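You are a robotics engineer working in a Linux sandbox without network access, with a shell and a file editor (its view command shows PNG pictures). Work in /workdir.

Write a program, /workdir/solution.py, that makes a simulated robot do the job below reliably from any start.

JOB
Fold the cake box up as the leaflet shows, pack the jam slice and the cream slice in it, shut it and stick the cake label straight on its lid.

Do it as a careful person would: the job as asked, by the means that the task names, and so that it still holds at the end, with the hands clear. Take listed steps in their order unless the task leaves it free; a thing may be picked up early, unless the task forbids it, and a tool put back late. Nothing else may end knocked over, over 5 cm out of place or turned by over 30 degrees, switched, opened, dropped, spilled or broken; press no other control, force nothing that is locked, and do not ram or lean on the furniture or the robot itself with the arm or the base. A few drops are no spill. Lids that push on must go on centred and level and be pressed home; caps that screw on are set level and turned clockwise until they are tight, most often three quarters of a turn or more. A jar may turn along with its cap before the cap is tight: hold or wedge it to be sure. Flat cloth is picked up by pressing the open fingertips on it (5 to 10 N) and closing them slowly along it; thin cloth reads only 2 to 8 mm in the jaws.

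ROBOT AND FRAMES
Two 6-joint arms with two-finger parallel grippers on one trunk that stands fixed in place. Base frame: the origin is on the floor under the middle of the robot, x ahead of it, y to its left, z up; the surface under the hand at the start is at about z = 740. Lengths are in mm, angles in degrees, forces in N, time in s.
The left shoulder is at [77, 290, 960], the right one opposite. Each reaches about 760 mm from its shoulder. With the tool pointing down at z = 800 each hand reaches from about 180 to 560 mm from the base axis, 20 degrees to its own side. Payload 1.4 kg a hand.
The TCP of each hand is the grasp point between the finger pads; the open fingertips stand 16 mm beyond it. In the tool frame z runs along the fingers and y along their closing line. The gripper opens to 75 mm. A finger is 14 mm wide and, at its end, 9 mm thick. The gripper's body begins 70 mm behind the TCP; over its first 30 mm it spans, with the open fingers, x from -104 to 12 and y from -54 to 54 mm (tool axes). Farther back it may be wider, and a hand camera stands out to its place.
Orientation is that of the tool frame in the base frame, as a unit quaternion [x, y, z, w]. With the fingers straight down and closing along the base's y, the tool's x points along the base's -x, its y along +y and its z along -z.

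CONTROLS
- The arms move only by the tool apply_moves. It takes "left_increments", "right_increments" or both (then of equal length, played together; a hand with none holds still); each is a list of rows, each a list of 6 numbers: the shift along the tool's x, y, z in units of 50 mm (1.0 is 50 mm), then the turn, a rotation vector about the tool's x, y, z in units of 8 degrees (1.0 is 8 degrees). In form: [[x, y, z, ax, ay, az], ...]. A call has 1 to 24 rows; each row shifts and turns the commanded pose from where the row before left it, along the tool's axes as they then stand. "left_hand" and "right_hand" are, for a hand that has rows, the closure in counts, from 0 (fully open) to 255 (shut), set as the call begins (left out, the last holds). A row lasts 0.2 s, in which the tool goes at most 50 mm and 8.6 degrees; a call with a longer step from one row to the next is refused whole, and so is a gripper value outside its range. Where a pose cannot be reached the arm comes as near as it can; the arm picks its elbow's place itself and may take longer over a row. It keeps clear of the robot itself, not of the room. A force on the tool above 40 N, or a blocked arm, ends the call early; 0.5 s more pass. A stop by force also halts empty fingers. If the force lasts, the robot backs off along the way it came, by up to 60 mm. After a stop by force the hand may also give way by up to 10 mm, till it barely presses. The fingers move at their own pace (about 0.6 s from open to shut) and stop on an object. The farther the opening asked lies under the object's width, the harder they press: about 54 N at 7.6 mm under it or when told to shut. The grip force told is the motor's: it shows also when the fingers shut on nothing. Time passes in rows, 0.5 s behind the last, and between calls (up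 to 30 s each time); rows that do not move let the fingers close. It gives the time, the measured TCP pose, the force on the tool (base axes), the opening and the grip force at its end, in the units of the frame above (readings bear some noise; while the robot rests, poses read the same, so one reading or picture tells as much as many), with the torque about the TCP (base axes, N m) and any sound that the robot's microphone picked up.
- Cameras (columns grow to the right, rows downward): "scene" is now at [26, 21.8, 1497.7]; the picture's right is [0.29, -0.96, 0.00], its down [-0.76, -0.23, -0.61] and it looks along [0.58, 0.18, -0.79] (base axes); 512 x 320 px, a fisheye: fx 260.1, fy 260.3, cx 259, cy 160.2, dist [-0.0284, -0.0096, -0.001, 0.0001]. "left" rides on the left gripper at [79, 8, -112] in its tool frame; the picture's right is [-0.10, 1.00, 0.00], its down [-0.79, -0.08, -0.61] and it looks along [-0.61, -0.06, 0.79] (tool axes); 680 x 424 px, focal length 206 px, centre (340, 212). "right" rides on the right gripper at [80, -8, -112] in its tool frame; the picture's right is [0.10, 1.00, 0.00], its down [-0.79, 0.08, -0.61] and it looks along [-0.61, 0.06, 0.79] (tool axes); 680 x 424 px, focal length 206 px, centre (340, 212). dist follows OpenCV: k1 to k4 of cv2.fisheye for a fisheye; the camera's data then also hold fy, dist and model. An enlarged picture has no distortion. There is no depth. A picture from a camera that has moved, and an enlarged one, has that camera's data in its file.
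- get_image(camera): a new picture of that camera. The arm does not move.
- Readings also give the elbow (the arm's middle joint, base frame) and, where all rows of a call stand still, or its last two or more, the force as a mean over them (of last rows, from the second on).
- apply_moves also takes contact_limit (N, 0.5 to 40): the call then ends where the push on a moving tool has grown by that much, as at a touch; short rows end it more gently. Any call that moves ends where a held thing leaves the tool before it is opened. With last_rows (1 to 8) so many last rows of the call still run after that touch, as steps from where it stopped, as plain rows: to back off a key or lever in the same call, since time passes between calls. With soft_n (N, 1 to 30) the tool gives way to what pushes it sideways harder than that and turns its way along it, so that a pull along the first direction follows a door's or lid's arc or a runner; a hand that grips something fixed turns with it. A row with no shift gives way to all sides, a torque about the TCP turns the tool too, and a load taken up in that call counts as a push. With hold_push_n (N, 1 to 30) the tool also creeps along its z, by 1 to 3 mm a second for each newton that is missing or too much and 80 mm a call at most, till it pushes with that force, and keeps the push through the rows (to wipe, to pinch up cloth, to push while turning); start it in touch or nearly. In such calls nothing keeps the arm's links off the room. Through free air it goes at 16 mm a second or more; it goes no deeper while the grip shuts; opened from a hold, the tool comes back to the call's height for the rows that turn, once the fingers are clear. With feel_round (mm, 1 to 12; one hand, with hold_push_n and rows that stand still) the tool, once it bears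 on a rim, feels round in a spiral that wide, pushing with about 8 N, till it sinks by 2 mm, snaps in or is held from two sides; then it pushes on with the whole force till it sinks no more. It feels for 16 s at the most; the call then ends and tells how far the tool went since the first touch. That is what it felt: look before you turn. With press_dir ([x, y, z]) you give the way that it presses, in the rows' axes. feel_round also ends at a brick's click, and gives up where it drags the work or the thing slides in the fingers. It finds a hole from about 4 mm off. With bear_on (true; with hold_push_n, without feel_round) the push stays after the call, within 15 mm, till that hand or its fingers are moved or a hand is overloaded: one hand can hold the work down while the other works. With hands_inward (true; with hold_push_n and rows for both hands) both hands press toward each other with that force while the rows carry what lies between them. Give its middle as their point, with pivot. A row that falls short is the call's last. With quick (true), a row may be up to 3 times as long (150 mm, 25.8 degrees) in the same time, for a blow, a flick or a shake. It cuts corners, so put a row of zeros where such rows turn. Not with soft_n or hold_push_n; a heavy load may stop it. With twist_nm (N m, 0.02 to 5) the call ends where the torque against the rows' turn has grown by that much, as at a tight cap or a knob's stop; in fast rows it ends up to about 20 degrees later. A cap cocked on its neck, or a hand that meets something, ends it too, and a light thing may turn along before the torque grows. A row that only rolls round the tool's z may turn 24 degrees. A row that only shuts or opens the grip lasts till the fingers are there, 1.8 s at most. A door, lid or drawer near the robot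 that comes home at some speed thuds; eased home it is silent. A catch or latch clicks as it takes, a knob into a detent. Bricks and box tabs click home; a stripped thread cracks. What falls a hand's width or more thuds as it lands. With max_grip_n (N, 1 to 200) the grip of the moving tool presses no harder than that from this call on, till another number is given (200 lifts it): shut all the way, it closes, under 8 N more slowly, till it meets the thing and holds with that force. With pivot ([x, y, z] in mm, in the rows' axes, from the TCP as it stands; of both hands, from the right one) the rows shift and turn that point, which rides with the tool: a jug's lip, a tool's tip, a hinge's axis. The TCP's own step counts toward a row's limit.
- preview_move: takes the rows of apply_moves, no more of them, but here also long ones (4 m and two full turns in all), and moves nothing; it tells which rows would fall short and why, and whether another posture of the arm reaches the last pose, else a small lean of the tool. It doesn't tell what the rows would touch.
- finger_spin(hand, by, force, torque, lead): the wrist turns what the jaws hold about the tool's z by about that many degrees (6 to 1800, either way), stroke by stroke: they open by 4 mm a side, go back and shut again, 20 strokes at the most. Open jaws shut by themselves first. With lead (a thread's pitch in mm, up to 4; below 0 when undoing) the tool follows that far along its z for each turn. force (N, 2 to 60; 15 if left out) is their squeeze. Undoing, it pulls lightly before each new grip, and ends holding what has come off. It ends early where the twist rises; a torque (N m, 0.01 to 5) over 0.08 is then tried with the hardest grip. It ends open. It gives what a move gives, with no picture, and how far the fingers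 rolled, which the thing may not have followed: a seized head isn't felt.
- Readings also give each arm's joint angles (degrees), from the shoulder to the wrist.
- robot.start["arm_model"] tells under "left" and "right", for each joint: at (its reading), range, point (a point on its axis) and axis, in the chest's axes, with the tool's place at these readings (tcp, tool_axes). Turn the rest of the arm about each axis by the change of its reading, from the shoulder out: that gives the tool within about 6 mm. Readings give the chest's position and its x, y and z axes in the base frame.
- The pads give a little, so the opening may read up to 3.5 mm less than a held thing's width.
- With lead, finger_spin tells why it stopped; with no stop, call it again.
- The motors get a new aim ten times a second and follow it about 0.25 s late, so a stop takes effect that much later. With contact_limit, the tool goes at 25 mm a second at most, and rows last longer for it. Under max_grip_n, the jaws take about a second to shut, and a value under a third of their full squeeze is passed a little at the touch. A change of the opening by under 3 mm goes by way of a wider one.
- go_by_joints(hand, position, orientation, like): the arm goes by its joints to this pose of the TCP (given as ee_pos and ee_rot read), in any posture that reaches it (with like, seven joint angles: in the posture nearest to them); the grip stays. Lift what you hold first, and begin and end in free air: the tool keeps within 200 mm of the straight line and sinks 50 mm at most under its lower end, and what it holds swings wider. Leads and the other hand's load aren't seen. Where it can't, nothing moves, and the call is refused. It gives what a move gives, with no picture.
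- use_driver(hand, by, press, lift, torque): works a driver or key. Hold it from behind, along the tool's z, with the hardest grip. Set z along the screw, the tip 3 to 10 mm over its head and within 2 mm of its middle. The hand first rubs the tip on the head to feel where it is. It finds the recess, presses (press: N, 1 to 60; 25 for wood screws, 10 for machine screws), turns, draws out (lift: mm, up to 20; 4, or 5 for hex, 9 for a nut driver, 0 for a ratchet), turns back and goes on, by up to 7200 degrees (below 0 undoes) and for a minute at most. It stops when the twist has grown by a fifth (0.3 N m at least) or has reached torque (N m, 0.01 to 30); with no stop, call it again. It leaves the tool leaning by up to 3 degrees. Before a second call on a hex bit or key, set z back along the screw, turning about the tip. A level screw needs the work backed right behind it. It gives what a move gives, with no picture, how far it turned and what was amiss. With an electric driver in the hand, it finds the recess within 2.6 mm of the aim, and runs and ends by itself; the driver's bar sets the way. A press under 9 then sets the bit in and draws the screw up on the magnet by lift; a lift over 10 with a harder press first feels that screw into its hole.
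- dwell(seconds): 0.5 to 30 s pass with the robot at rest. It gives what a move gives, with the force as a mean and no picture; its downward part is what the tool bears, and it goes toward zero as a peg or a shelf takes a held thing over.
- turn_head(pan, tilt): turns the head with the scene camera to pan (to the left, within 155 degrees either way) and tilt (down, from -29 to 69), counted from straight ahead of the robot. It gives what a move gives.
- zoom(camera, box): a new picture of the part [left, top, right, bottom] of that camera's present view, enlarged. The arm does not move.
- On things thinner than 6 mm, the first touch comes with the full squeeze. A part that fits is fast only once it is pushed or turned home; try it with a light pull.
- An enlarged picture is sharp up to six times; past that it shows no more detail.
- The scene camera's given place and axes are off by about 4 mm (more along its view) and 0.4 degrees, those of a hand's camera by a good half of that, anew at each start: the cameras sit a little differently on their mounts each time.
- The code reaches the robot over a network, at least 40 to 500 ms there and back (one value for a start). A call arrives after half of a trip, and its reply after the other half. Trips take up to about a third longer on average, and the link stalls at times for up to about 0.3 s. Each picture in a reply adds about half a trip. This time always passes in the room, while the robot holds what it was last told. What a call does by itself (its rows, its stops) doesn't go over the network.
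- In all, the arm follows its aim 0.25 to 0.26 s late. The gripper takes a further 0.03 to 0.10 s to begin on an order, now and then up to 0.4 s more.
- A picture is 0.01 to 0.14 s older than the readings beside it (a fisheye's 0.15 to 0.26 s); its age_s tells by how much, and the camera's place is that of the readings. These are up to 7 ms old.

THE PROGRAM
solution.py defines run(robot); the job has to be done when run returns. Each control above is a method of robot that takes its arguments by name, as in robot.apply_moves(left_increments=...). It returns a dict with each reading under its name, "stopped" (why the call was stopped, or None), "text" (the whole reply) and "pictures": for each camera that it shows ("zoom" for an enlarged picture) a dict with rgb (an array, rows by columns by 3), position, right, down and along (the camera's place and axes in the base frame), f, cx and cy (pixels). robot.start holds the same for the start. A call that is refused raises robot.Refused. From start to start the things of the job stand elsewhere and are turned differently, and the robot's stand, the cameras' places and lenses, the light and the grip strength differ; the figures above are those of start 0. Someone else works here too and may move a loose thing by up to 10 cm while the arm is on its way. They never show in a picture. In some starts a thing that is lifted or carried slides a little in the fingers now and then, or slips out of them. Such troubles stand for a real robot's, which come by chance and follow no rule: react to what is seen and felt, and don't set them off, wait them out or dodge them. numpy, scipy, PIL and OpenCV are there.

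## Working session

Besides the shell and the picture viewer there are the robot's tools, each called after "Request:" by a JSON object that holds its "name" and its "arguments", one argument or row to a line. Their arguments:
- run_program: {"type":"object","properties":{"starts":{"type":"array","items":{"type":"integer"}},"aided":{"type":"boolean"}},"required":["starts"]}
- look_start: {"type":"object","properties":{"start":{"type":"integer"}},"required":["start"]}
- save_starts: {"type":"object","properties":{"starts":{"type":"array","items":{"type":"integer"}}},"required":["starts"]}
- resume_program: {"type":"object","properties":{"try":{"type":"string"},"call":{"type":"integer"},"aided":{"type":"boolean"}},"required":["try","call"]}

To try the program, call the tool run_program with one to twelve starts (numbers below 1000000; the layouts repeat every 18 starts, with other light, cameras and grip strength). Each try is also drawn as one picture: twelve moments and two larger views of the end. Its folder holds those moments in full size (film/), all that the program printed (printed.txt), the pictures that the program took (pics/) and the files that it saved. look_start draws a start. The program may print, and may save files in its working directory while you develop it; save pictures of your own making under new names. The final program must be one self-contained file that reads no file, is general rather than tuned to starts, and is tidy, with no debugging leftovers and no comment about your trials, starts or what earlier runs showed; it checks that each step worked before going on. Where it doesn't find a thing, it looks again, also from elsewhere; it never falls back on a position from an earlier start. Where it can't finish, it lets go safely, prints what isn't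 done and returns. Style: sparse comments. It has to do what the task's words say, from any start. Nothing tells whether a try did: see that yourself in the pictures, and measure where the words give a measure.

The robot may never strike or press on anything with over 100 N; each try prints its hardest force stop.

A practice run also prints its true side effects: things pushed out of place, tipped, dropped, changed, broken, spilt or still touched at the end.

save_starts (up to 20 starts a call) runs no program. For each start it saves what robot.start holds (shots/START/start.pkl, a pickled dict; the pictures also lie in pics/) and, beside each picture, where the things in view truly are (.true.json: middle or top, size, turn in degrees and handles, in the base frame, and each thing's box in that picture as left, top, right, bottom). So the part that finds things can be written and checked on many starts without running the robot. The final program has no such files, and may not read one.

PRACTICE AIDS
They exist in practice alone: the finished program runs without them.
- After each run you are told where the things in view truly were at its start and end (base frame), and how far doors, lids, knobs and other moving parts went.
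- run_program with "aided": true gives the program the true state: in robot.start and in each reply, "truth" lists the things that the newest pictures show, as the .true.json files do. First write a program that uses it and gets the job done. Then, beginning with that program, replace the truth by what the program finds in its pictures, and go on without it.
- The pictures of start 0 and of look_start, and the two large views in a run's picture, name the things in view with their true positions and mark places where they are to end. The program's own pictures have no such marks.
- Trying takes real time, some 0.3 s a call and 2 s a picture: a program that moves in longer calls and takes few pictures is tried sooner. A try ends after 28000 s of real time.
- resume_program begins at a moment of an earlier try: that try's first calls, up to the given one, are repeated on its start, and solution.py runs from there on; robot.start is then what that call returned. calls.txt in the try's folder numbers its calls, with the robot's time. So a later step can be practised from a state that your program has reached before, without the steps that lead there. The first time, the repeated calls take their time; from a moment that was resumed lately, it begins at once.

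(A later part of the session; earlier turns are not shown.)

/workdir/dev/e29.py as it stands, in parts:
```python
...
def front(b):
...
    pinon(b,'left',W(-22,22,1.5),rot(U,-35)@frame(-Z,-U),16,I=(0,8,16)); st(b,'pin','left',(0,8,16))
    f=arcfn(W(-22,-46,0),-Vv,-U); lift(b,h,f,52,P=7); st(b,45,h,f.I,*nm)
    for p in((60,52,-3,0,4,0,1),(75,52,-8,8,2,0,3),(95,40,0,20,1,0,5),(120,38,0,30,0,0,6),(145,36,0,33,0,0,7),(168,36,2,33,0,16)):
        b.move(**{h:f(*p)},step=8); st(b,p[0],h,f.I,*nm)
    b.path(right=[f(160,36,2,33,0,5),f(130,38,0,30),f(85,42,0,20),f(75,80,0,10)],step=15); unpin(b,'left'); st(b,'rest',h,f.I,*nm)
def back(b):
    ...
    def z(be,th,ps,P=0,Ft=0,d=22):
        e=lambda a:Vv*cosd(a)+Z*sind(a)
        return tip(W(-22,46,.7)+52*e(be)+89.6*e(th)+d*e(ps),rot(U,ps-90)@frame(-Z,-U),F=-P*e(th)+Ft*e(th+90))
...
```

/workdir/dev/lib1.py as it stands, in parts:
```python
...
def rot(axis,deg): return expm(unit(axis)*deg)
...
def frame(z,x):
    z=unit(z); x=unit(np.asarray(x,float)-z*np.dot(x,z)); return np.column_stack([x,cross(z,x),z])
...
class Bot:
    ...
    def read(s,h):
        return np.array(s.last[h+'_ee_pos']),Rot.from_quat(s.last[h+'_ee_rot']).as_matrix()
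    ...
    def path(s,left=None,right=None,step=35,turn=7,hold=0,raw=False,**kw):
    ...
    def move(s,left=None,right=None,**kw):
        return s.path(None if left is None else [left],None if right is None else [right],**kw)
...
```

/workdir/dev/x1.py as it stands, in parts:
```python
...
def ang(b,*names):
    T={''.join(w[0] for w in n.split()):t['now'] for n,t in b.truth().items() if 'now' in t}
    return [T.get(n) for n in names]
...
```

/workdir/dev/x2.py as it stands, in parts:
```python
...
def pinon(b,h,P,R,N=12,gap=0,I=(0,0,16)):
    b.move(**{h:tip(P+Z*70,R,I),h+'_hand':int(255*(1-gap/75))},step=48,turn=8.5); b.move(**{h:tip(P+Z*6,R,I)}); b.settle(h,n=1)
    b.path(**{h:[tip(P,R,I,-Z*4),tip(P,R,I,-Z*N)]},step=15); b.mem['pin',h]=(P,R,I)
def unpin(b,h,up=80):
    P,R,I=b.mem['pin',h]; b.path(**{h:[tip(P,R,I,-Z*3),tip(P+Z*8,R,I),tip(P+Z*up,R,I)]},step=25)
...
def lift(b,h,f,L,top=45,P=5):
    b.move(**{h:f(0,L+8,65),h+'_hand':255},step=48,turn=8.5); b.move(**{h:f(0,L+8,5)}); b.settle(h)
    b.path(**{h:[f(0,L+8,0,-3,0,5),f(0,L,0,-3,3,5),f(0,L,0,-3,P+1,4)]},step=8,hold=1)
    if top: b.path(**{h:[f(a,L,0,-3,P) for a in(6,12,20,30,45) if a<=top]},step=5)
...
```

```bash
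cd /workdir && ls
```

```text
__pycache__
dev
mk.sh
mont.py
pics
res.sh
runs
shots
solution.py
start0
v.sh
```

```bash
cd /workdir && cat dev/lib1.py dev/x1.py dev/x2.py dev/e29.py
```

```text
import numpy as np, cv2, time, pickle
from scipy.spatial.transform import Rotation as Rot
np.set_printoptions(precision=1, suppress=True, linewidth=200)
RESUME=None
HANDS=('left','right')
def V(*a): return np.array(a,float)
def norm(v): return float(np.sqrt(np.dot(v,v)))
def unit(v):
    v=np.asarray(v,float); return v/norm(v)
def cross(a,b): return np.array([a[1]*b[2]-a[2]*b[1],a[2]*b[0]-a[0]*b[2],a[0]*b[1]-a[1]*b[0]])
def expm(w): return cv2.Rodrigues(np.radians(np.asarray(w,float)))[0]
def logm(R): return np.degrees(Rot.from_matrix(R).as_rotvec())
def rot(axis,deg): return expm(unit(axis)*deg)
def sind(a): return np.sin(np.radians(a))
def cosd(a): return np.cos(np.radians(a))
X,Y,Z=np.eye(3)
DOWN=np.diag([-1.,1,-1])
def frame(z,x):
    z=unit(z); x=unit(np.asarray(x,float)-z*np.dot(x,z)); return np.column_stack([x,cross(z,x),z])
def tip(p,R,off=(0,0,16),F=None): return (np.asarray(p,float)-R@V(*off),R,F,off)
JP=V([60,300,919],[80,300,960],[80,300,1224],[325,300,1284],[364.5,300,1210],[325,300,1174.7])
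JA=V([0,0,-1],[0,1,0],[0,1,0],[0,1,0],[1,0,0],[0,0,1])
Q0=V(0,0,90,90,90,0); QLO=V(-148,-88,2,-88,2,-118); QHI=V(173,118,175,88,178,118)
KP=V(80,80,80,10,10,10)
def fk(h,q):
    m=V(1,1 if h=='left' else -1,1); pts=np.vstack([JP,(281,300,1043.7)])*m; ax=JA*(m if h=='left' else -m); R=DOWN
    for j in range(6):
        Q=expm(ax[j]*(q[j]-Q0[j])); o=pts[j].copy()
        pts[j:]=(pts[j:]-o)@Q.T+o; ax[j:]=ax[j:]@Q.T; R=Q@R
    p=pts[6]
    return p,R,np.vstack([np.cross(ax,p-pts[:6]).T,ax.T]),pts[:6]
def ik(h,p,R,q=None):
    q=V(10,35,90,50,90,10) if q is None else np.array(q,float)
    for _ in range(40):
        p0,R0,J,_=fk(h,q); e=np.r_[p-p0,200*np.radians(logm(R@R0.T))]; J[3:]*=200
        if np.abs(e).max()<.02: break
        d=np.degrees(np.linalg.solve(J.T@J+4*np.eye(6),J.T@e)); q=np.clip(q+d*min(1,20/np.abs(d).max()),QLO,QHI)
    return q,norm(e)
def joints(r,h): return np.delete(V(*r[h+'_joint angles']),2)
def proj(c,P):
    d=np.asarray(P,float)-c['position']; x,y,z=d@c['right'],d@c['down'],d@c['along']
    if c.get('model')=='fisheye':
        r=np.hypot(x,y)+1e-9; t=np.arctan2(r,z); k=c['dist']; td=t*(1+k[0]*t**2+k[1]*t**4+k[2]*t**6+k[3]*t**8)
        return np.stack([c['cx']+c['f']*td*x/r,c['cy']+c['fy']*td*y/r],-1)
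    return np.stack([c['cx']+c['f']*x/z,c['cy']+c['f']*y/z],-1)
STD=('clock','left_','right_','chest','head pan','left joints','right joints')
class Bot:
    strict=True
    def __init__(s,robot):
        s.r=robot; s.last=s.reply=robot.start; s.n=0; s.log={}; s.mem={}; s.hist=[]
        s.off={h:np.zeros(6) for h in HANDS}
        s.cmd={h:s.read(h) for h in HANDS}; s.aim=dict(s.cmd)
        if RESUME:
            s.n,s.log=RESUME[0],pickle.loads(bytes.fromhex(RESUME[1])); s.cmd,s.aim,s.off,s.mem=pickle.loads(s.log[s.n])
    def call(s,name,**kw):
        r=getattr(s.r,name)(**kw); s.n+=1
        if 'left_ee_pos' in r: s.last=r
        s.reply=r
        ex=[l for l in r['text'].split('\n') if not l.startswith(STD) and l!='taken' and 'times; it has' not in l]
        if 'commanded pose is now the measured' in r['text'] or 'out of reach' in r['text']:
            for h in s.cmd:
                if h+'_increments' in kw: s.cmd[h]=s.read(h)
        ex=[l[:260] for l in ex if not l.startswith('stops so far')]
        if ex: print(f'  [{s.n}]',ex)
        s.hist.append((s.n,name,kw,dict(s.cmd),{k:v for k,v in r.items() if k not in('pictures',)},{k:{a:b for a,b in v.items() if a!='rgb'} for k,v in r.get('pictures',{}).items()}))
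        pickle.dump(s.hist,open('hist.pkl','wb'))
        s.save()
        if s.strict and name=='apply_moves' and (r['stopped'] or 'out of reach' in r['text']): raise RuntimeError('cut short')
        return r
    def save(s):
        s.log[s.n]=pickle.dumps((s.cmd,s.aim,s.off,s.mem)); pickle.dump(s.log,open('state.pkl','wb'))
    def read(s,h):
        return np.array(s.last[h+'_ee_pos']),Rot.from_quat(s.last[h+'_ee_rot']).as_matrix()
    def q(s,h): return joints(s.last,h)
    def shift(s,h,sign,p,R,F=None,off=(0,0,16)):
        q,_=ik(h,p,R,s.q(h)); a,A,J,_=fk(h,q); dq=sign*s.off[h]
        if F is not None: dq=dq+np.degrees(J.T@np.r_[F,cross(R@V(*off),F)]/1000/KP)
        b,B=fk(h,q+dq)[:2]
        return p+b-a,B@A.T@R
    def pose(s,h): return s.shift(h,1,*s.read(h))
    def at(s,h,off=(0,0,16)):
        p,R=s.pose(h); return p+R@V(*off)
    def path(s,left=None,right=None,step=35,turn=7,hold=0,raw=False,**kw):
        T={h:t for h,t in(('left',left),('right',right)) if t is not None}
        if not raw:
            if hasattr(type(s.r),'physical'): s.r.physical(s.aim,T,kw)
            for h,t in T.items(): s.aim[h]=t[-1]
            T={h:[s.shift(h,-1,*w) for w in t] for h,t in T.items()}
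        rows={h:[] for h in T}; poses={h:[] for h in T}; cur=dict(s.cmd)
        for k in range(max(len(t) for t in T.values())):
            n=1; tg={h:t[min(k,len(t)-1)] for h,t in T.items()}
            for h,(p,R) in tg.items():
                p0,R0=cur[h]
                n=max(n,int(np.ceil(norm(p-p0)/step)),int(np.ceil(norm(logm(R0.T@R))/turn)))
            for h,(p,R) in tg.items():
                p0,R0=cur[h]; w=logm(R0.T@R)/n
                for i in range(n):
                    Ri=R0@expm(w*i)
                    rows[h].append([float(x) for x in(*(Ri.T@(p-p0)/n/50),*(w/8))])
                    poses[h].append((p0+(p-p0)*(i+1)/n,R0@expm(w*(i+1))))
                cur[h]=(p,R)
        for h in T: rows[h]+=[[0.]*6]*hold; poses[h]+=[cur[h]]*hold
        N=len(rows[h])
        for i in range(0,N,24):
            for h in T: s.cmd[h]=poses[h][min(i+24,N)-1]
            s.call('apply_moves',**{h+'_increments':r[i:i+24] for h,r in rows.items()},**kw)
            if s.last['stopped'] or 'out of reach' in s.last['text']: break
        return s.last
    def move(s,left=None,right=None,**kw):
        return s.path(None if left is None else [left],None if right is None else [right],**kw)
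    def still(s,hands,n=1,**kw):
        return s.call('apply_moves',**{h+'_increments':[[0.]*6]*n for h in hands},**kw)
    def grip(s,h,gap,n=1,**kw):
        return s.still([h],n,**{h+'_hand':int(round(np.clip(255*(1-gap/75),0,255)))},**kw)
    def settle(s,*hands,n=2,tol=.7):
        for _ in range(n):
            T={}
            for h in hands:
                p,R=s.pose(h); dp=s.aim[h][0]-p; w=logm(s.aim[h][1]@R.T)
                if norm(dp)>tol or norm(w)>tol: T[h]=(s.cmd[h][0]+dp,expm(w)@s.cmd[h][1])
            if not T: break
            s.move(**T,raw=True)
    def local(s,p): return s.mem['B'].T@(p-s.mem['O']) if 'O' in s.mem else p
    def show(s,tag='',hands=HANDS,off=(0,0,16)):
        for h in hands:
            p,R=s.read(h); pc,Rc=s.cmd[h]; B=s.mem.get('B',np.eye(3)); Rt=B.T@s.pose(h)[1]
            print(f'[{s.n}]',tag,h[0],s.local(s.at(h,off)),'lean',np.degrees(np.arctan2(-Rt[:2,2],-Rt[2,2])),'err',B.T@(p-pc),B.T@logm(R@Rc.T),'F',B.T@V(*s.last[h+'_force']),'q',np.round(s.q(h)).astype(int),'gap',s.last[h+'_finger_gap'],s.last[h+'_gripper_force'])
    def pic(s,cam): return s.call('get_image',camera=cam)['pictures'][cam]
    def zoom(s,cam,c,P,half):
        u,v=proj(c,P); H,W=c['rgb'].shape[:2]
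        u=np.clip(u,half,W-half); v=np.clip(v,half,H-half)
        return s.call('zoom',camera=cam,box=[int(u-half),int(v-half),int(u+half),int(v+half)])['pictures']['zoom']
    def truth(s):
        return {t['name'].replace('cake box ',''):t for t in s.reply.get('truth',[])}
    def angles(s,tag=''):
        T=s.truth(); b=T.get('cake box',{})
        print(f'[{s.n}]',tag,b.get('centre'),b.get('yaw'),b.get('tilt'),{''.join(w[0] for w in n.split()):int(t['now']) for n,t in sorted(T.items()) if 'now' in t})
def where(b):
    t=b.truth()['cake box']; O=V(*t['centre'][:2],740)
    if 'd' not in b.mem: b.mem['d']=(b.mem['O']-O,b.mem['B']@rot(Z,-t['yaw']))
    O=O+b.mem['d'][0]; B=b.mem['d'][1]@rot(Z,t['yaw']); b.mem.update(O=O,B=B)
    return O,B,lambda u,v,z:O+B@V(u,v,z)
def ang(b,*names):
    T={''.join(w[0] for w in n.split()):t['now'] for n,t in b.truth().items() if 'now' in t}
    return [T.get(n) for n in names]
def boxat(b):
    t=b.truth().get('cake box',{}); return t.get('centre'),t.get('yaw'),t.get('tilt')
def hold(b,h,P,R,N,gap=40):
    b.move(**{h:tip(P+Z*60,R),h+'_hand':int(255*(1-gap/75))},step=48,turn=8.5); b.move(**{h:tip(P+Z*6,R)}); b.settle(h)
    b.path(**{h:[tip(P,R,F=-Z*4),tip(P,R,F=-Z*N)]},step=15,hold=1); b.show('hold',[h])
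def unhold(b,h,P,R):
    b.path(**{h:[tip(P,R,F=-Z*3),tip(P+Z*8,R),tip(P+Z*80,R)]},step=20)
def load(b,h,I=(0,0,16)):
    """force at tool point I and left-over moment, from the joints' sag"""
    q=ik(h,*b.read(h),b.q(h))[0]; qc=ik(h,*b.cmd[h],q)[0]; p,R,J,_=fk(h,q); w=np.linalg.solve(J.T,KP*np.radians(qc-q)*1000)
    return w[:3],w[3:]-cross(R@V(*I),w[:3])
SIDE={'right':1,'left':-1}; KC=.033
def moment(a,n): return KC*n*min(a,9.6+.4*a)
def both(b,f,pts,**kw): return b.path(**{h:[f(h,*p) for p in pts] for h in HANDS},**kw)
def flapfn(b,v,uh,n):
    O,B,W=where(b); U,Vv=B[:,0],B[:,1]
    def f(h,a,r,dz=0,lean=-3,P=0,N=0,m=1):
        s=SIDE[h]; R=rot(Vv,s*lean)@frame(-Z,-Vv); d=s*U*cosd(a)+Z*sind(a); nn=-s*U*sind(a)+Z*cosd(a)
        return tip(W(s*uh,v,0)+d*r+Z*dz,R,(0,8*s,16),-d*P-Z*N+nn*m*moment(a,n)/r)
    return f
OTHER={'left':'right','right':'left'}
def pinon(b,h,P,R,N=12,gap=0,I=(0,0,16)):
    b.move(**{h:tip(P+Z*70,R,I),h+'_hand':int(255*(1-gap/75))},step=48,turn=8.5); b.move(**{h:tip(P+Z*6,R,I)}); b.settle(h,n=1)
    b.path(**{h:[tip(P,R,I,-Z*4),tip(P,R,I,-Z*N)]},step=15); b.mem['pin',h]=(P,R,I)
def unpin(b,h,up=80):
    P,R,I=b.mem['pin',h]; b.path(**{h:[tip(P,R,I,-Z*3),tip(P+Z*8,R,I),tip(P+Z*up,R,I)]},step=25)
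def arcfn(H,o,cam,face=8,tilt=np.eye(3)):
    R0=tilt@frame(-Z,cam); ax=cross(Z,o); I=(0,-face*np.sign(R0[:,1]@o),16)
    def f(a,r,dz=0,lean=-3,P=0,N=0,F=0):
        d=o*cosd(a)+Z*sind(a); n=Z*cosd(a)-o*sind(a)
        return tip(H+d*r+Z*dz,rot(ax,lean)@R0,I,-d*P-Z*N+n*F)
    f.I=I
    return f
def lift(b,h,f,L,top=45,P=5):
    b.move(**{h:f(0,L+8,65),h+'_hand':255},step=48,turn=8.5); b.move(**{h:f(0,L+8,5)}); b.settle(h)
    b.path(**{h:[f(0,L+8,0,-3,0,5),f(0,L,0,-3,3,5),f(0,L,0,-3,P+1,4)]},step=8,hold=1)
    if top: b.path(**{h:[f(a,L,0,-3,P) for a in(6,12,20,30,45) if a<=top]},step=5)
def st(b,t,h,I,*names): print(b.n,t,ang(b,*names),boxat(b),b.local(b.at(h,I)),b.mem['B'].T@load(b,h,I)[0])
def park(b,*hs): b.move(**{h:(V(260,-SIDE[h]*300,930),DOWN) for h in hs},step=48,turn=8.5)
def shift_slice(b,name,to,yaw2,h='left'):
    t=b.truth()[name]; d=b.mem['d'][0]; P=V(*t['centre'][:2],745)+d; yaw=(t['yaw']+135)%180-135
    R=rot(Z,yaw)@DOWN; R2=rot(Z,yaw2)@DOWN; Q=V(*to,745)
    b.move(**{h:tip(P+Z*70,R),h+'_hand':0},step=48,turn=8.5); b.move(**{h:tip(P+Z*30,R)}); b.settle(h,n=1); b.move(**{h:tip(P,R)},step=15)
    b.grip(h,0,1,max_grip_n=8); b.show('grip',[h])
    b.path(**{h:[tip(P+Z*50,R),tip(Q+Z*50,R2),tip(Q+Z*8,R2),tip(Q,R2)]},hold=1); b.grip(h,75,1,max_grip_n=200); b.move(**{h:tip(Q+Z*80,R2)}); print(b.truth().get(name))
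def sideflap(b,h):
    O,B,W=where(b); U,Vv=B[:,0],B[:,1]; s=SIDE[h]; g=OTHER[h]; nm=[h[0]+n for n in('ow','wt','iw')]
    pinon(b,g,W(-s*45,-15,1.5),rot(Vv,-s*15)@frame(-Z,-Vv),I=(0,8*s,16))
    f=arcfn(W(s*141,-22,0),s*U,-Vv); lift(b,h,f,52); st(b,45,h,f.I,*nm)
    for p in((60,52,-3,0,3),(75,52,-8,6,2),(95,40,0,15,1,0,1),(120,38,0,20,0,0,1),(145,38,0,20,0,0,1),(168,38,2,20,0,9)):
        b.move(**{h:f(*p)},step=8); st(b,p[0],h,f.I,*nm)
    b.path(**{h:[f(160,38,2,20),f(130,42,0,20),f(105,55,0,20),f(95,90,0,10)]},step=15); unpin(b,g); st(b,'rest',h,f.I,*nm)
def carry(b,h,s,cam,O2,yaw2,uh=138,n=8):
    O,B,W=where(b); yaw=np.degrees(np.arctan2(B[1,0],B[0,0])); L=frame(-Z,cam); G=V(s*uh,0,28)
    def f(t,dz=0):
        Bt=rot(Z,yaw+(yaw2-yaw)*t); return tip(O+(V(*O2,740)-O)*t+Bt@G+Z*dz,Bt@L)
    b.move(**{h:f(0,65),h+'_hand':100},step=48,turn=8.5); b.move(**{h:f(0,30)}); b.settle(h,n=1); b.move(**{h:f(0)},step=15)
    b.grip(h,0,1,max_grip_n=20); b.show('grip',[h]); print(boxat(b))
    b.path(**{h:[f(t/n) for t in range(1,n+1)]},hold=1); b.grip(h,45,1,max_grip_n=200); b.move(**{h:f(1,50)}); print('carried',boxat(b))
def sidepose(b,h,u):
    O,B,W=where(b); U,Vv=B[:,0],B[:,1]; s=SIDE[h]
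    def f(v,z,lean,Fv=0,N=0,edge=1):
        return tip(W(u,v,z),rot(U,s*lean)@frame(-Z,-U),(0,8*s*edge,16),Vv*Fv-Z*N)
    return f
def front(b):
    O,B,W=where(b); U,Vv=B[:,0],B[:,1]; h='right'; nm=('fw','lfe','rfe')
    pinon(b,'left',W(-22,22,1.5),rot(U,-35)@frame(-Z,-U),16,I=(0,8,16)); st(b,'pin','left',(0,8,16))
    f=arcfn(W(-22,-46,0),-Vv,-U); lift(b,h,f,52,P=7); st(b,45,h,f.I,*nm)
    for p in((60,52,-3,0,4,0,1),(75,52,-8,8,2,0,3),(95,40,0,20,1,0,5),(120,38,0,30,0,0,6),(145,36,0,33,0,0,7),(168,36,2,33,0,16)):
        b.move(**{h:f(*p)},step=8); st(b,p[0],h,f.I,*nm)
    b.path(right=[f(160,36,2,33,0,5),f(130,38,0,30),f(85,42,0,20),f(75,80,0,10)],step=15); unpin(b,'left'); st(b,'rest',h,f.I,*nm)
def back(b):
    O,B,W=where(b); U,Vv=B[:,0],B[:,1]; nm=('fw','bw','l','tf','lbe')
    h='left'; g=arcfn(W(-22,187.6,0),Vv,-U); r=sidepose(b,'right',-22)
    b.move(left=g(0,55,65),right=r(-10,85,20),step=48,turn=8.5)
    pinon(b,'right',W(-22,-2,1.5),rot(U,25)@frame(-Z,-U),16,I=(0,-8,16)); st(b,'pin','right',(0,-8,16),*nm)
    lift(b,h,g,46.4,P=7); st(b,45,h,g.I,*nm)
    for p in((60,46,-2,0,5,0,1),(75,46,-4,8,4,0,2),(90,44,0,15,3,0,3)):
        b.move(left=g(*p),step=8); st(b,p[0],h,g.I,*nm)
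    b.path(left=[g(70,46,0,10),g(40,50,0,10),g(30,70,5,25)],step=12); st(b,'off',h,g.I,*nm)
    def z(be,th,ps,P=0,Ft=0,d=22):
        e=lambda a:Vv*cosd(a)+Z*sind(a)
        return tip(W(-22,46,.7)+52*e(be)+89.6*e(th)+d*e(ps),rot(U,ps-90)@frame(-Z,-U),F=-P*e(th)+Ft*e(th+90))
    I=(0,0,16); ps=ang(b,'tf')[0]
    b.move(left=z(0,0,ps,d=62),left_hand=173); b.settle(h,n=1); b.move(left=z(0,0,ps),step=15); b.grip(h,0,1,max_grip_n=35); st(b,'grip',h,I,*nm); b.show('',[h])
    for p in((15,22,55,-2,1),(35,47,70,-2,1),(55,70,82,-2,1),(78,93,92,-2,2),(55,55,75,-1,0),(35,20,55,0,-1),(30,0,45,3,-1),(45,-5,45,6),(65,8,45,7),(90,30,55,8),(110,50,68,9),(130,70,82,10)):
        b.move(left=z(*p),step=18); st(b,p[:3],h,I,*nm)
    b.path(right=[r(-2,1.5,25,0,3,-1),r(-8,14,25,0,0,-1),r(-30,62,25,0,0,-1),r(-80,80,30,0,0,-1),r(-130,90,30)],step=15); st(b,'free',h,I,*nm)
    for p in((145,78,88,14),(160,84,92,24),(140,80,88,6),(110,65,80,0),(88,52,75,0)):
        b.move(left=z(*p),step=15); st(b,p[:3],h,I,*nm)
    b.grip(h,30,1,max_grip_n=200); b.move(left=z(88,52,75,d=75)); st(b,'rest',h,I,*nm)
def run(robot):
    b=Bot(robot); front(b); back(b); park(b,*HANDS); b.pic('scene'); b.angles()
```

Request:
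{"name": "resume_program", "arguments": {
  "try": "039_start3",
  "call": 81,
  "aided": true
}}

```text
start 3: the program crashed; ended at 168 s after 34 calls; force stops 0; side effects: none; picture: runs/043_start3/film.png
truly, at the start (base frame, mm): cake box middle [407.0, -41.0, 741.0], turned -89.0 degrees; jam slice middle [354.0, 199.0, 753.0], turned -63.0 degrees; cake box inside top [411.0, -41.0, 742.0], turned -89.0 degrees; cream slice middle [621.0, 228.0, 753.0], turned -139.0 degrees; cake label middle [468.0, -371.0, 815.0], turned -108.0 degrees; cake box right front ear middle [339.0, -145.0, 741.0], turned to -0.0 degrees (shut 90.0, open 0.0); cake box left front ear middle [335.0, 61.0, 741.0], turned to -0.0 degrees (shut 90.0, open 0.0); cake box right outer wall middle [409.0, -153.0, 741.0], turned to -0.0 degrees (shut 90.0, open 0.0); cake box right wall top middle [409.0, -181.0, 741.0], turned to -0.0 degrees (shut 90.0, open 0.0); cake box front wall middle [335.0, -42.0, 741.0], turned to 0.0 degrees (shut 90.0, open 0.0); cake box right inner wall middle [410.0, -209.0, 741.0], turned to -0.0 degrees (shut 90.0, open 0.0); cake box left outer wall middle [405.0, 71.0, 741.0], turned to -0.0 degrees (shut 90.0, open 0.0); cake box left wall top middle [405.0, 99.0, 741.0], turned to -0.0 degrees (shut 90.0, open 0.0); cake box left inner wall middle [404.0, 127.0, 741.0], turned to -0.0 degrees (shut 90.0, open 0.0); cake box right back ear middle [479.0, -143.0, 741.0], turned to 0.0 degrees (shut 90.0, open 0.0); cake box left back ear middle [475.0, 63.0, 741.0], turned to 0.0 degrees (shut 90.0, open 0.0)
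truly, at the end (base frame, mm): cake box middle [353.0, -73.0, 741.0], turned -1.0 degrees; jam slice middle [336.0, 356.0, 753.0], turned -1.0 degrees; cake box inside top [353.0, -69.0, 742.0], turned -1.0 degrees; cream slice middle [621.0, 228.0, 753.0], turned -139.0 degrees; cake label middle [468.0, -371.0, 815.0], turned -108.0 degrees; cake box front wall middle [352.0, -122.0, 767.0], turned to 83.8 degrees (shut 90.0, open 0.0); cake box tuck flap middle [358.0, 137.0, 742.0], turned to 1.0 degrees (shut 90.0, open 0.0); cake box back wall middle [355.0, -1.0, 741.0], turned to 0.0 degrees (shut 90.0, open 0.0); cake box left outer wall middle [241.0, -70.0, 741.0], turned to -0.1 degrees (shut 90.0, open 0.0); cake box left front ear middle [251.0, -128.0, 764.0], turned to -27.7 degrees (shut 90.0, open 0.0); cake box left back ear middle [252.0, 0.0, 741.0], turned to 0.3 degrees (shut 90.0, open 0.0); cake box left inner wall middle [212.0, -70.0, 767.0], turned to 83.9 degrees (shut 90.0, open 0.0); cake box lid middle [357.0, 70.0, 741.0], turned to 0.1 degrees (shut 90.0, open 0.0); cake box right front ear middle [452.0, -134.0, 764.0], turned to -27.7 degrees (shut 90.0, open 0.0); cake box right outer wall middle [465.0, -76.0, 741.0], turned to 0.1 degrees (shut 90.0, open 0.0); cake box right back ear middle [458.0, -6.0, 741.0], turned to 0.0 degrees (shut 90.0, open 0.0)
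truly, parts that move: cake box right front ear turns from 90 (shut) to 0 (open) degrees: -0 at the start, -42.5 to -0 on the way, -27.7 at the end; cake box left front ear turns from 90 (shut) to 0 (open) degrees: -0 at the start, -42.5 to 0.4 on the way, -27.7 at the end; cake box right outer wall turns from 90 (shut) to 0 (open) degrees: -0 at the start, -0 to 0.5 on the way, 0.1 at the end; cake box right wall top turns from 90 (shut) to 0 (open) degrees: -0 at the start, -0 to -0 on the way, -0 at the end; cake box front wall turns from 90 (shut) to 0 (open) degrees: 0 at the start, 0 to 154.9 on the way, 83.8 at the end; cake box right inner wall turns from 90 (shut) to 0 (open) degrees: -0 at the start, -0 to 82.5 on the way, 82.5 at the end; cake box left outer wall turns from 90 (shut) to 0 (open) degrees: -0 at the start, -0.1 to 0.3 on the way, -0.1 at the end; cake box left wall top turns from 90 (shut) to 0 (open) degrees: -0 at the start, -0 to -0 on the way, -0 at the end
7.5, -7.6] ([353.0, -73.0, 741.0], -2.0, 0) [-21.9 -10.1  26.4] [ 1.2  1.2 -8.7]
97 168 [154.9, -42.5, -42.5] ([353.0, -73.0, 741.0], -2.0, 0) [-21.5  -8.5  17.4] [  2.2   0.7 -21.8]
99 rest [83.9, -27.7, -27.7] ([353.0, -75.0, 741.0], -2.0, 0) [-21.7 -66.3  73.5] [-4.4 -0.9  2.5]
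104 pin [83.9, -0.0, 0.1, -0.0, 0.3] ([353.0, -75.0, 741.0], -2.0, 0) [-24.9  -7.4  -2.5] [  3.2   0.6 -15.6]
110 45 [83.9, 2.5, 5.2, 2.0, 0.3] ([353.0, -75.0, 741.0], -2.0, 0) [-22.3 229.8  22.5] [-0.8 -6.7  1.3]
111 60 [83.9, 3.3, 6.2, 2.1, 0.3] ([353.0, -75.0, 741.0], -2.0, 0) [-22.4 228.4  27.5] [-1.5 -5.4  1.7]
112 75 [83.9, 3.2, 7.2, 3.0, 0.3] ([353.0, -75.0, 741.0], -2.0, 0) [-22.6 226.6  30.2] [-0.8 -7.3  0.2]
113 90 [83.9, -0.0, 9.3, 10.0, 0.3] ([353.0, -75.0, 741.0], -1.0, 0) [-23.6 225.4  30.9] [-1.2 -9.  -0.8]
114 off [83.9, -0.0, 0.2, 1.0, 0.3] ([353.0, -76.0, 741.0], -1.0, 0) [-24.2 249.5  38.3] [1.3 0.3 0.6]
  [115] ['the left forearm leant on something, up to 16 N', 'stopped in row 10 (left hand): the arm was blocked (forearm on something outside); the commanded pose is now the measured one']
Traceback (most recent call last):
  File "solution.py", line 238, in run
    b=Bot(robot); front(b); back(b); park(b,*HANDS); b.pic('scene'); b.angles()
                            ~~~~^^^
  File "solution.py", line 230, in back
    b.move(left=z(0,0,ps,d=62),left_hand=173); b.settle(h,n=1); b.move(left=z(0,0,ps),step=15); b.grip(h,0,1,max_grip_n=35); st(b,'grip',h,I,*nm); b.show('',[h])
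    ~~~~~~^^^^^^^^^^^^^^^^^^^^^^^^^^^^^^^^^^^
  File "solution.py", line 110, in move
    return s.path(None if left is None else [left],None if right is None else [right],**kw)
           ~~~~~~^^^^^^^^^^^^^^^^^^^^^^^^^^^^^^^^^^^^^^^^^^^^^^^^^^^^^^^^^^^^^^^^^^^^^^^^^^
  File "solution.py", line 106, in path
    s.call('apply_moves',**{h+'_increments':r[i:i+24] for h,r in rows.items()},**kw)
    ~~~~~~^^^^^^^^^^^^^^^^^^^^^^^^^^^^^^^^^^^^^^^^^^^^^^^^^^^^^^^^^^^^^^^^^^^^^^^^^^
  File "solution.py", line 68, in call
    if s.strict and name=='apply_moves' and (r['stopped'] or 'out of reach' in r['text']): raise RuntimeError('cut short')
                                                                                           ^^^^^^^^^^^^^^^^^^^^^^^^^^^^^^^
RuntimeError: cut short
```

```bash
cd /workdir && cat dev/fake.py | head -80; cat res.sh; python3 - <<'E'
s=open('dev/e29.py').read()
a=s.index("    b.move(left=g(0,55,65),right"); z=s.index("    def z(be")
new='''    b.move(left=g(0,55,65),right=r(-10,85,20),step=48,turn=8.5)
    pinon(b,'right',W(-22,138,1.5),rot(U,35)@frame(-Z,-U),16,I=(0,-8,16)); st(b,'pin','right',(0,-8,16),*nm)
    lift(b,h,g,46.4,P=7); st(b,45,h,g.I,*nm)
    for p in((60,46,-2,0,4,0,1),(75,46,-6,8,2,0,3),(95,37,0,20,1,0,5),(115,35,0,30,0,0,7)):
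        b.move(left=g(*p),step=8); st(b,p[0],h,g.I,*nm)
    b.path(left=[g(80,38,0,25),g(45,44,0,25),g(40,80,5,25)],step=12); st(b,'off',h,g.I,*nm)
    unpin(b,'right')
    pinon(b,'right',W(-22,-2,1.5),rot(U,25)@frame(-Z,-U),16,I=(0,-8,16)); st(b,'pin','right',(0,-8,16),*nm)
'''
s=s[:a]+new+s[z:]
s=s.replace("ps=ang(b,'tf')[0]","ps=ang(b,'tf')[0]; assert ps>35")
s=s.replace("front(b); back(b)","back(b)")
open('dev/e30.py','w').write(s)
E
./res.sh 043 99 dev/lib1.py dev/x1.py dev/x2.py dev/e30.py; python3 dev/fake.py 043 99 2>&1 | grep -v '^[0-9]' | tail -20
```

```text
"""dry run of solution.py: python3 dev/fake.py RUN CALL"""
import sys,glob,os,builtins
src=open('/workdir/solution.py').read(); geo=open('/workdir/dev/geo2.py').read()
import pickle
run=sys.argv[1]; call=int(sys.argv[2])
hist=pickle.load(open(glob.glob(f'/workdir/runs/{run}*/hist.pkl')[0],'rb')); H=[h for h in hist if h[0]<=call]
truth={}
for h in H:
    for t in h[4].get('truth',[]): truth[t['name']]=t
last=[h[4] for h in H if 'left_ee_pos' in h[4]][-1]
os.makedirs('/tmp/fake',exist_ok=True); os.chdir('/tmp/fake')
say=print; exec(src); exec(geo)
if len(sys.argv)<4: print=lambda *a,**k:None
class Fake:
    class Refused(Exception): pass
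    def __init__(s):
        s.cmd=dict(H[-1][3]); s.q={h:joints(last,h) for h in HANDS}; s.gap={h:last[h+'_finger_gap'] for h in HANDS}; s.n=call; s.start=s.rep()
    def rep(s):
        r=dict(text='',stopped=None,truth=list(truth.values()),clock=0,pictures={})
        for h in HANDS:
            p,R=s.cmd[h]; r.update({h+'_ee_pos':p,h+'_ee_rot':Rot.from_matrix(R).as_quat(),h+'_joint angles':np.insert(s.q[h],2,0),h+'_finger_gap':s.gap[h],h+'_gripper_force':0,h+'_force':[0,0,0],h+'_moment':[0,0,0]})
        return r
    def apply_moves(s,**kw):
        s.n+=1; W={}
        for h in HANDS:
            if h+'_hand' in kw: s.gap[h]=75*(1-kw[h+'_hand']/255)
        N=max(len(kw.get(h+'_increments',[])) for h in HANDS)
        for i in range(N):
            for h in HANDS:
                if h+'_increments' in kw:
                    r=V(*kw[h+'_increments'][i]); p,R=s.cmd[h]; s.cmd[h]=(p+R@r[:3]*50,R@expm(r[3:]*8))
                    if norm(r[:3])>1.001 or norm(r[3:])>1.075: W['step']=(0,i)
                    s.q[h],e=ik(h,*s.cmd[h],s.q[h]); m=np.minimum(s.q[h]-QLO,QHI-s.q[h])
                    if e>.5 or m.min()<2: W[h+' reach']=min(W.get(h+' reach',(9,)),(round(m.min()-e,1),i,list(np.round(s.q[h]).astype(int).tolist())))
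            S={h:spheres(h,s.q[h],s.gap[h]) for h in HANDS}; d=clear(*S.values())
            if d[0]<6: W['arms']=min(W.get('arms',(99,)),(round(d[0]),i,*d[1:]))
            for h in HANDS:
                d=deck(S[h])
                if d[0]<12: W[h+' deck']=min(W.get(h+' deck',(99,)),(round(d[0]),i,d[1]))
        s.warn(W); return s.rep()
    def physical(s,aim,T,kw):
        W={}; cur={h:aim[h][:2] for h in HANDS}; q=dict(s.q); gap={h:75*(1-kw[h+'_hand']/255) if h+'_hand' in kw else s.gap[h] for h in HANDS}
        for k in range(max(len(t) for t in T.values())):
            nx={h:T[h][min(k,len(T[h])-1)][:2] if h in T else cur[h] for h in HANDS}
            n=int(max(norm(nx[h][0]-cur[h][0])/25+norm(logm(nx[h][1]@cur[h][1].T))/12 for h in HANDS))+1
            for f in np.arange(1,n+1)/n:
                S={}
                for h in HANDS:
                    q[h],e=ik(h,cur[h][0]*(1-f)+nx[h][0]*f,expm(logm(nx[h][1]@cur[h][1].T)*f)@cur[h][1],q[h]); S[h]=a=spheres(h,q[h],gap[h])
                    if e>.5: W['P '+h+' reach']=(round(e),k)
                    m=len(WR)+len(BODY); z=a[:m,2]-a[:m,3]-742
                    if z.min()<4: W['P '+h+' table']=min(W.get('P '+h+' table',(99,)),(round(z.min()),k,part(z.argmin())))
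                    d=deck(a)
                    if d[0]<4: W['P '+h+' deck']=min(W.get('P '+h+' deck',(99,)),(round(d[0]),k,d[1]))
                    l=truth['cake label']; Bf=rot(Z,l['yaw']); c=np.abs((a[:,:3]-V(*l['centre'][:2],777)-Bf@V(0,49,0))@Bf)-(60,59,38); d=np.linalg.norm(np.maximum(c,0),axis=1)-a[:,3]
                    if d.min()<6: W['P '+h+' feeder']=min(W.get('P '+h+' feeder',(99,)),(round(d.min()),k,part(d.argmin())))
                d=clear(*S.values())
                if d[0]<6: W['P arms']=min(W.get('P arms',(99,)),(round(d[0]),k,*d[1:]))
            cur=nx
        s.warn(W)
    def warn(s,W):
        if W:
            f=sys._getframe(); ls=[]
            while f:
                if f.f_code.co_filename=='<string>': ls.append(f'{f.f_code.co_name}:{f.f_lineno-NL}')
                f=f.f_back
            say(s.n,[l for l in ls[::-1] if l.split(':')[0] not in('path','move','call','apply_moves','warn','physical')],W)
    def get_image(s,camera): s.n+=1; r=s.rep(); r['pictures']={camera:dict(rgb=np.zeros((424,680,3),np.uint8),position=X,right=X,down=Y,along=Z,f=200,cx=340,cy=212)}; return r
    def zoom(s,**k): return s.get_image('zoom')
    def __getattr__(s,n):
        def f(**k): s.n+=1; return s.rep()
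        return f
NL=src[:src.index('def run(')].count('\n')
if "ang" in globals(): _a=ang; ang=lambda b,*n:[45 if x=="tf" else y for x,y in zip(n,_a(b,*n))]
Bot.settle=lambda *a,**k:None
Bot.save=lambda s:None
run_=globals()['run']; run_(Fake()); say('dry run done')
#!/bin/bash
# res.sh rundir call files... : build solution.py for a resume
cd /workdir; R=$1; N=$2; shift; shift
cat "$@" > solution.py
python3 - <<P
import pickle,glob
f=glob.glob('runs/$R*/**/state.pkl',recursive=True)[0]
log=pickle.load(open(f,'rb')); log={$N:log[$N]}
open('solution.py','a').write('\nRESUME=($N,%r)\n'%pickle.dumps(log).hex())
P
python3 -m py_compile solution.py
dry run done
```

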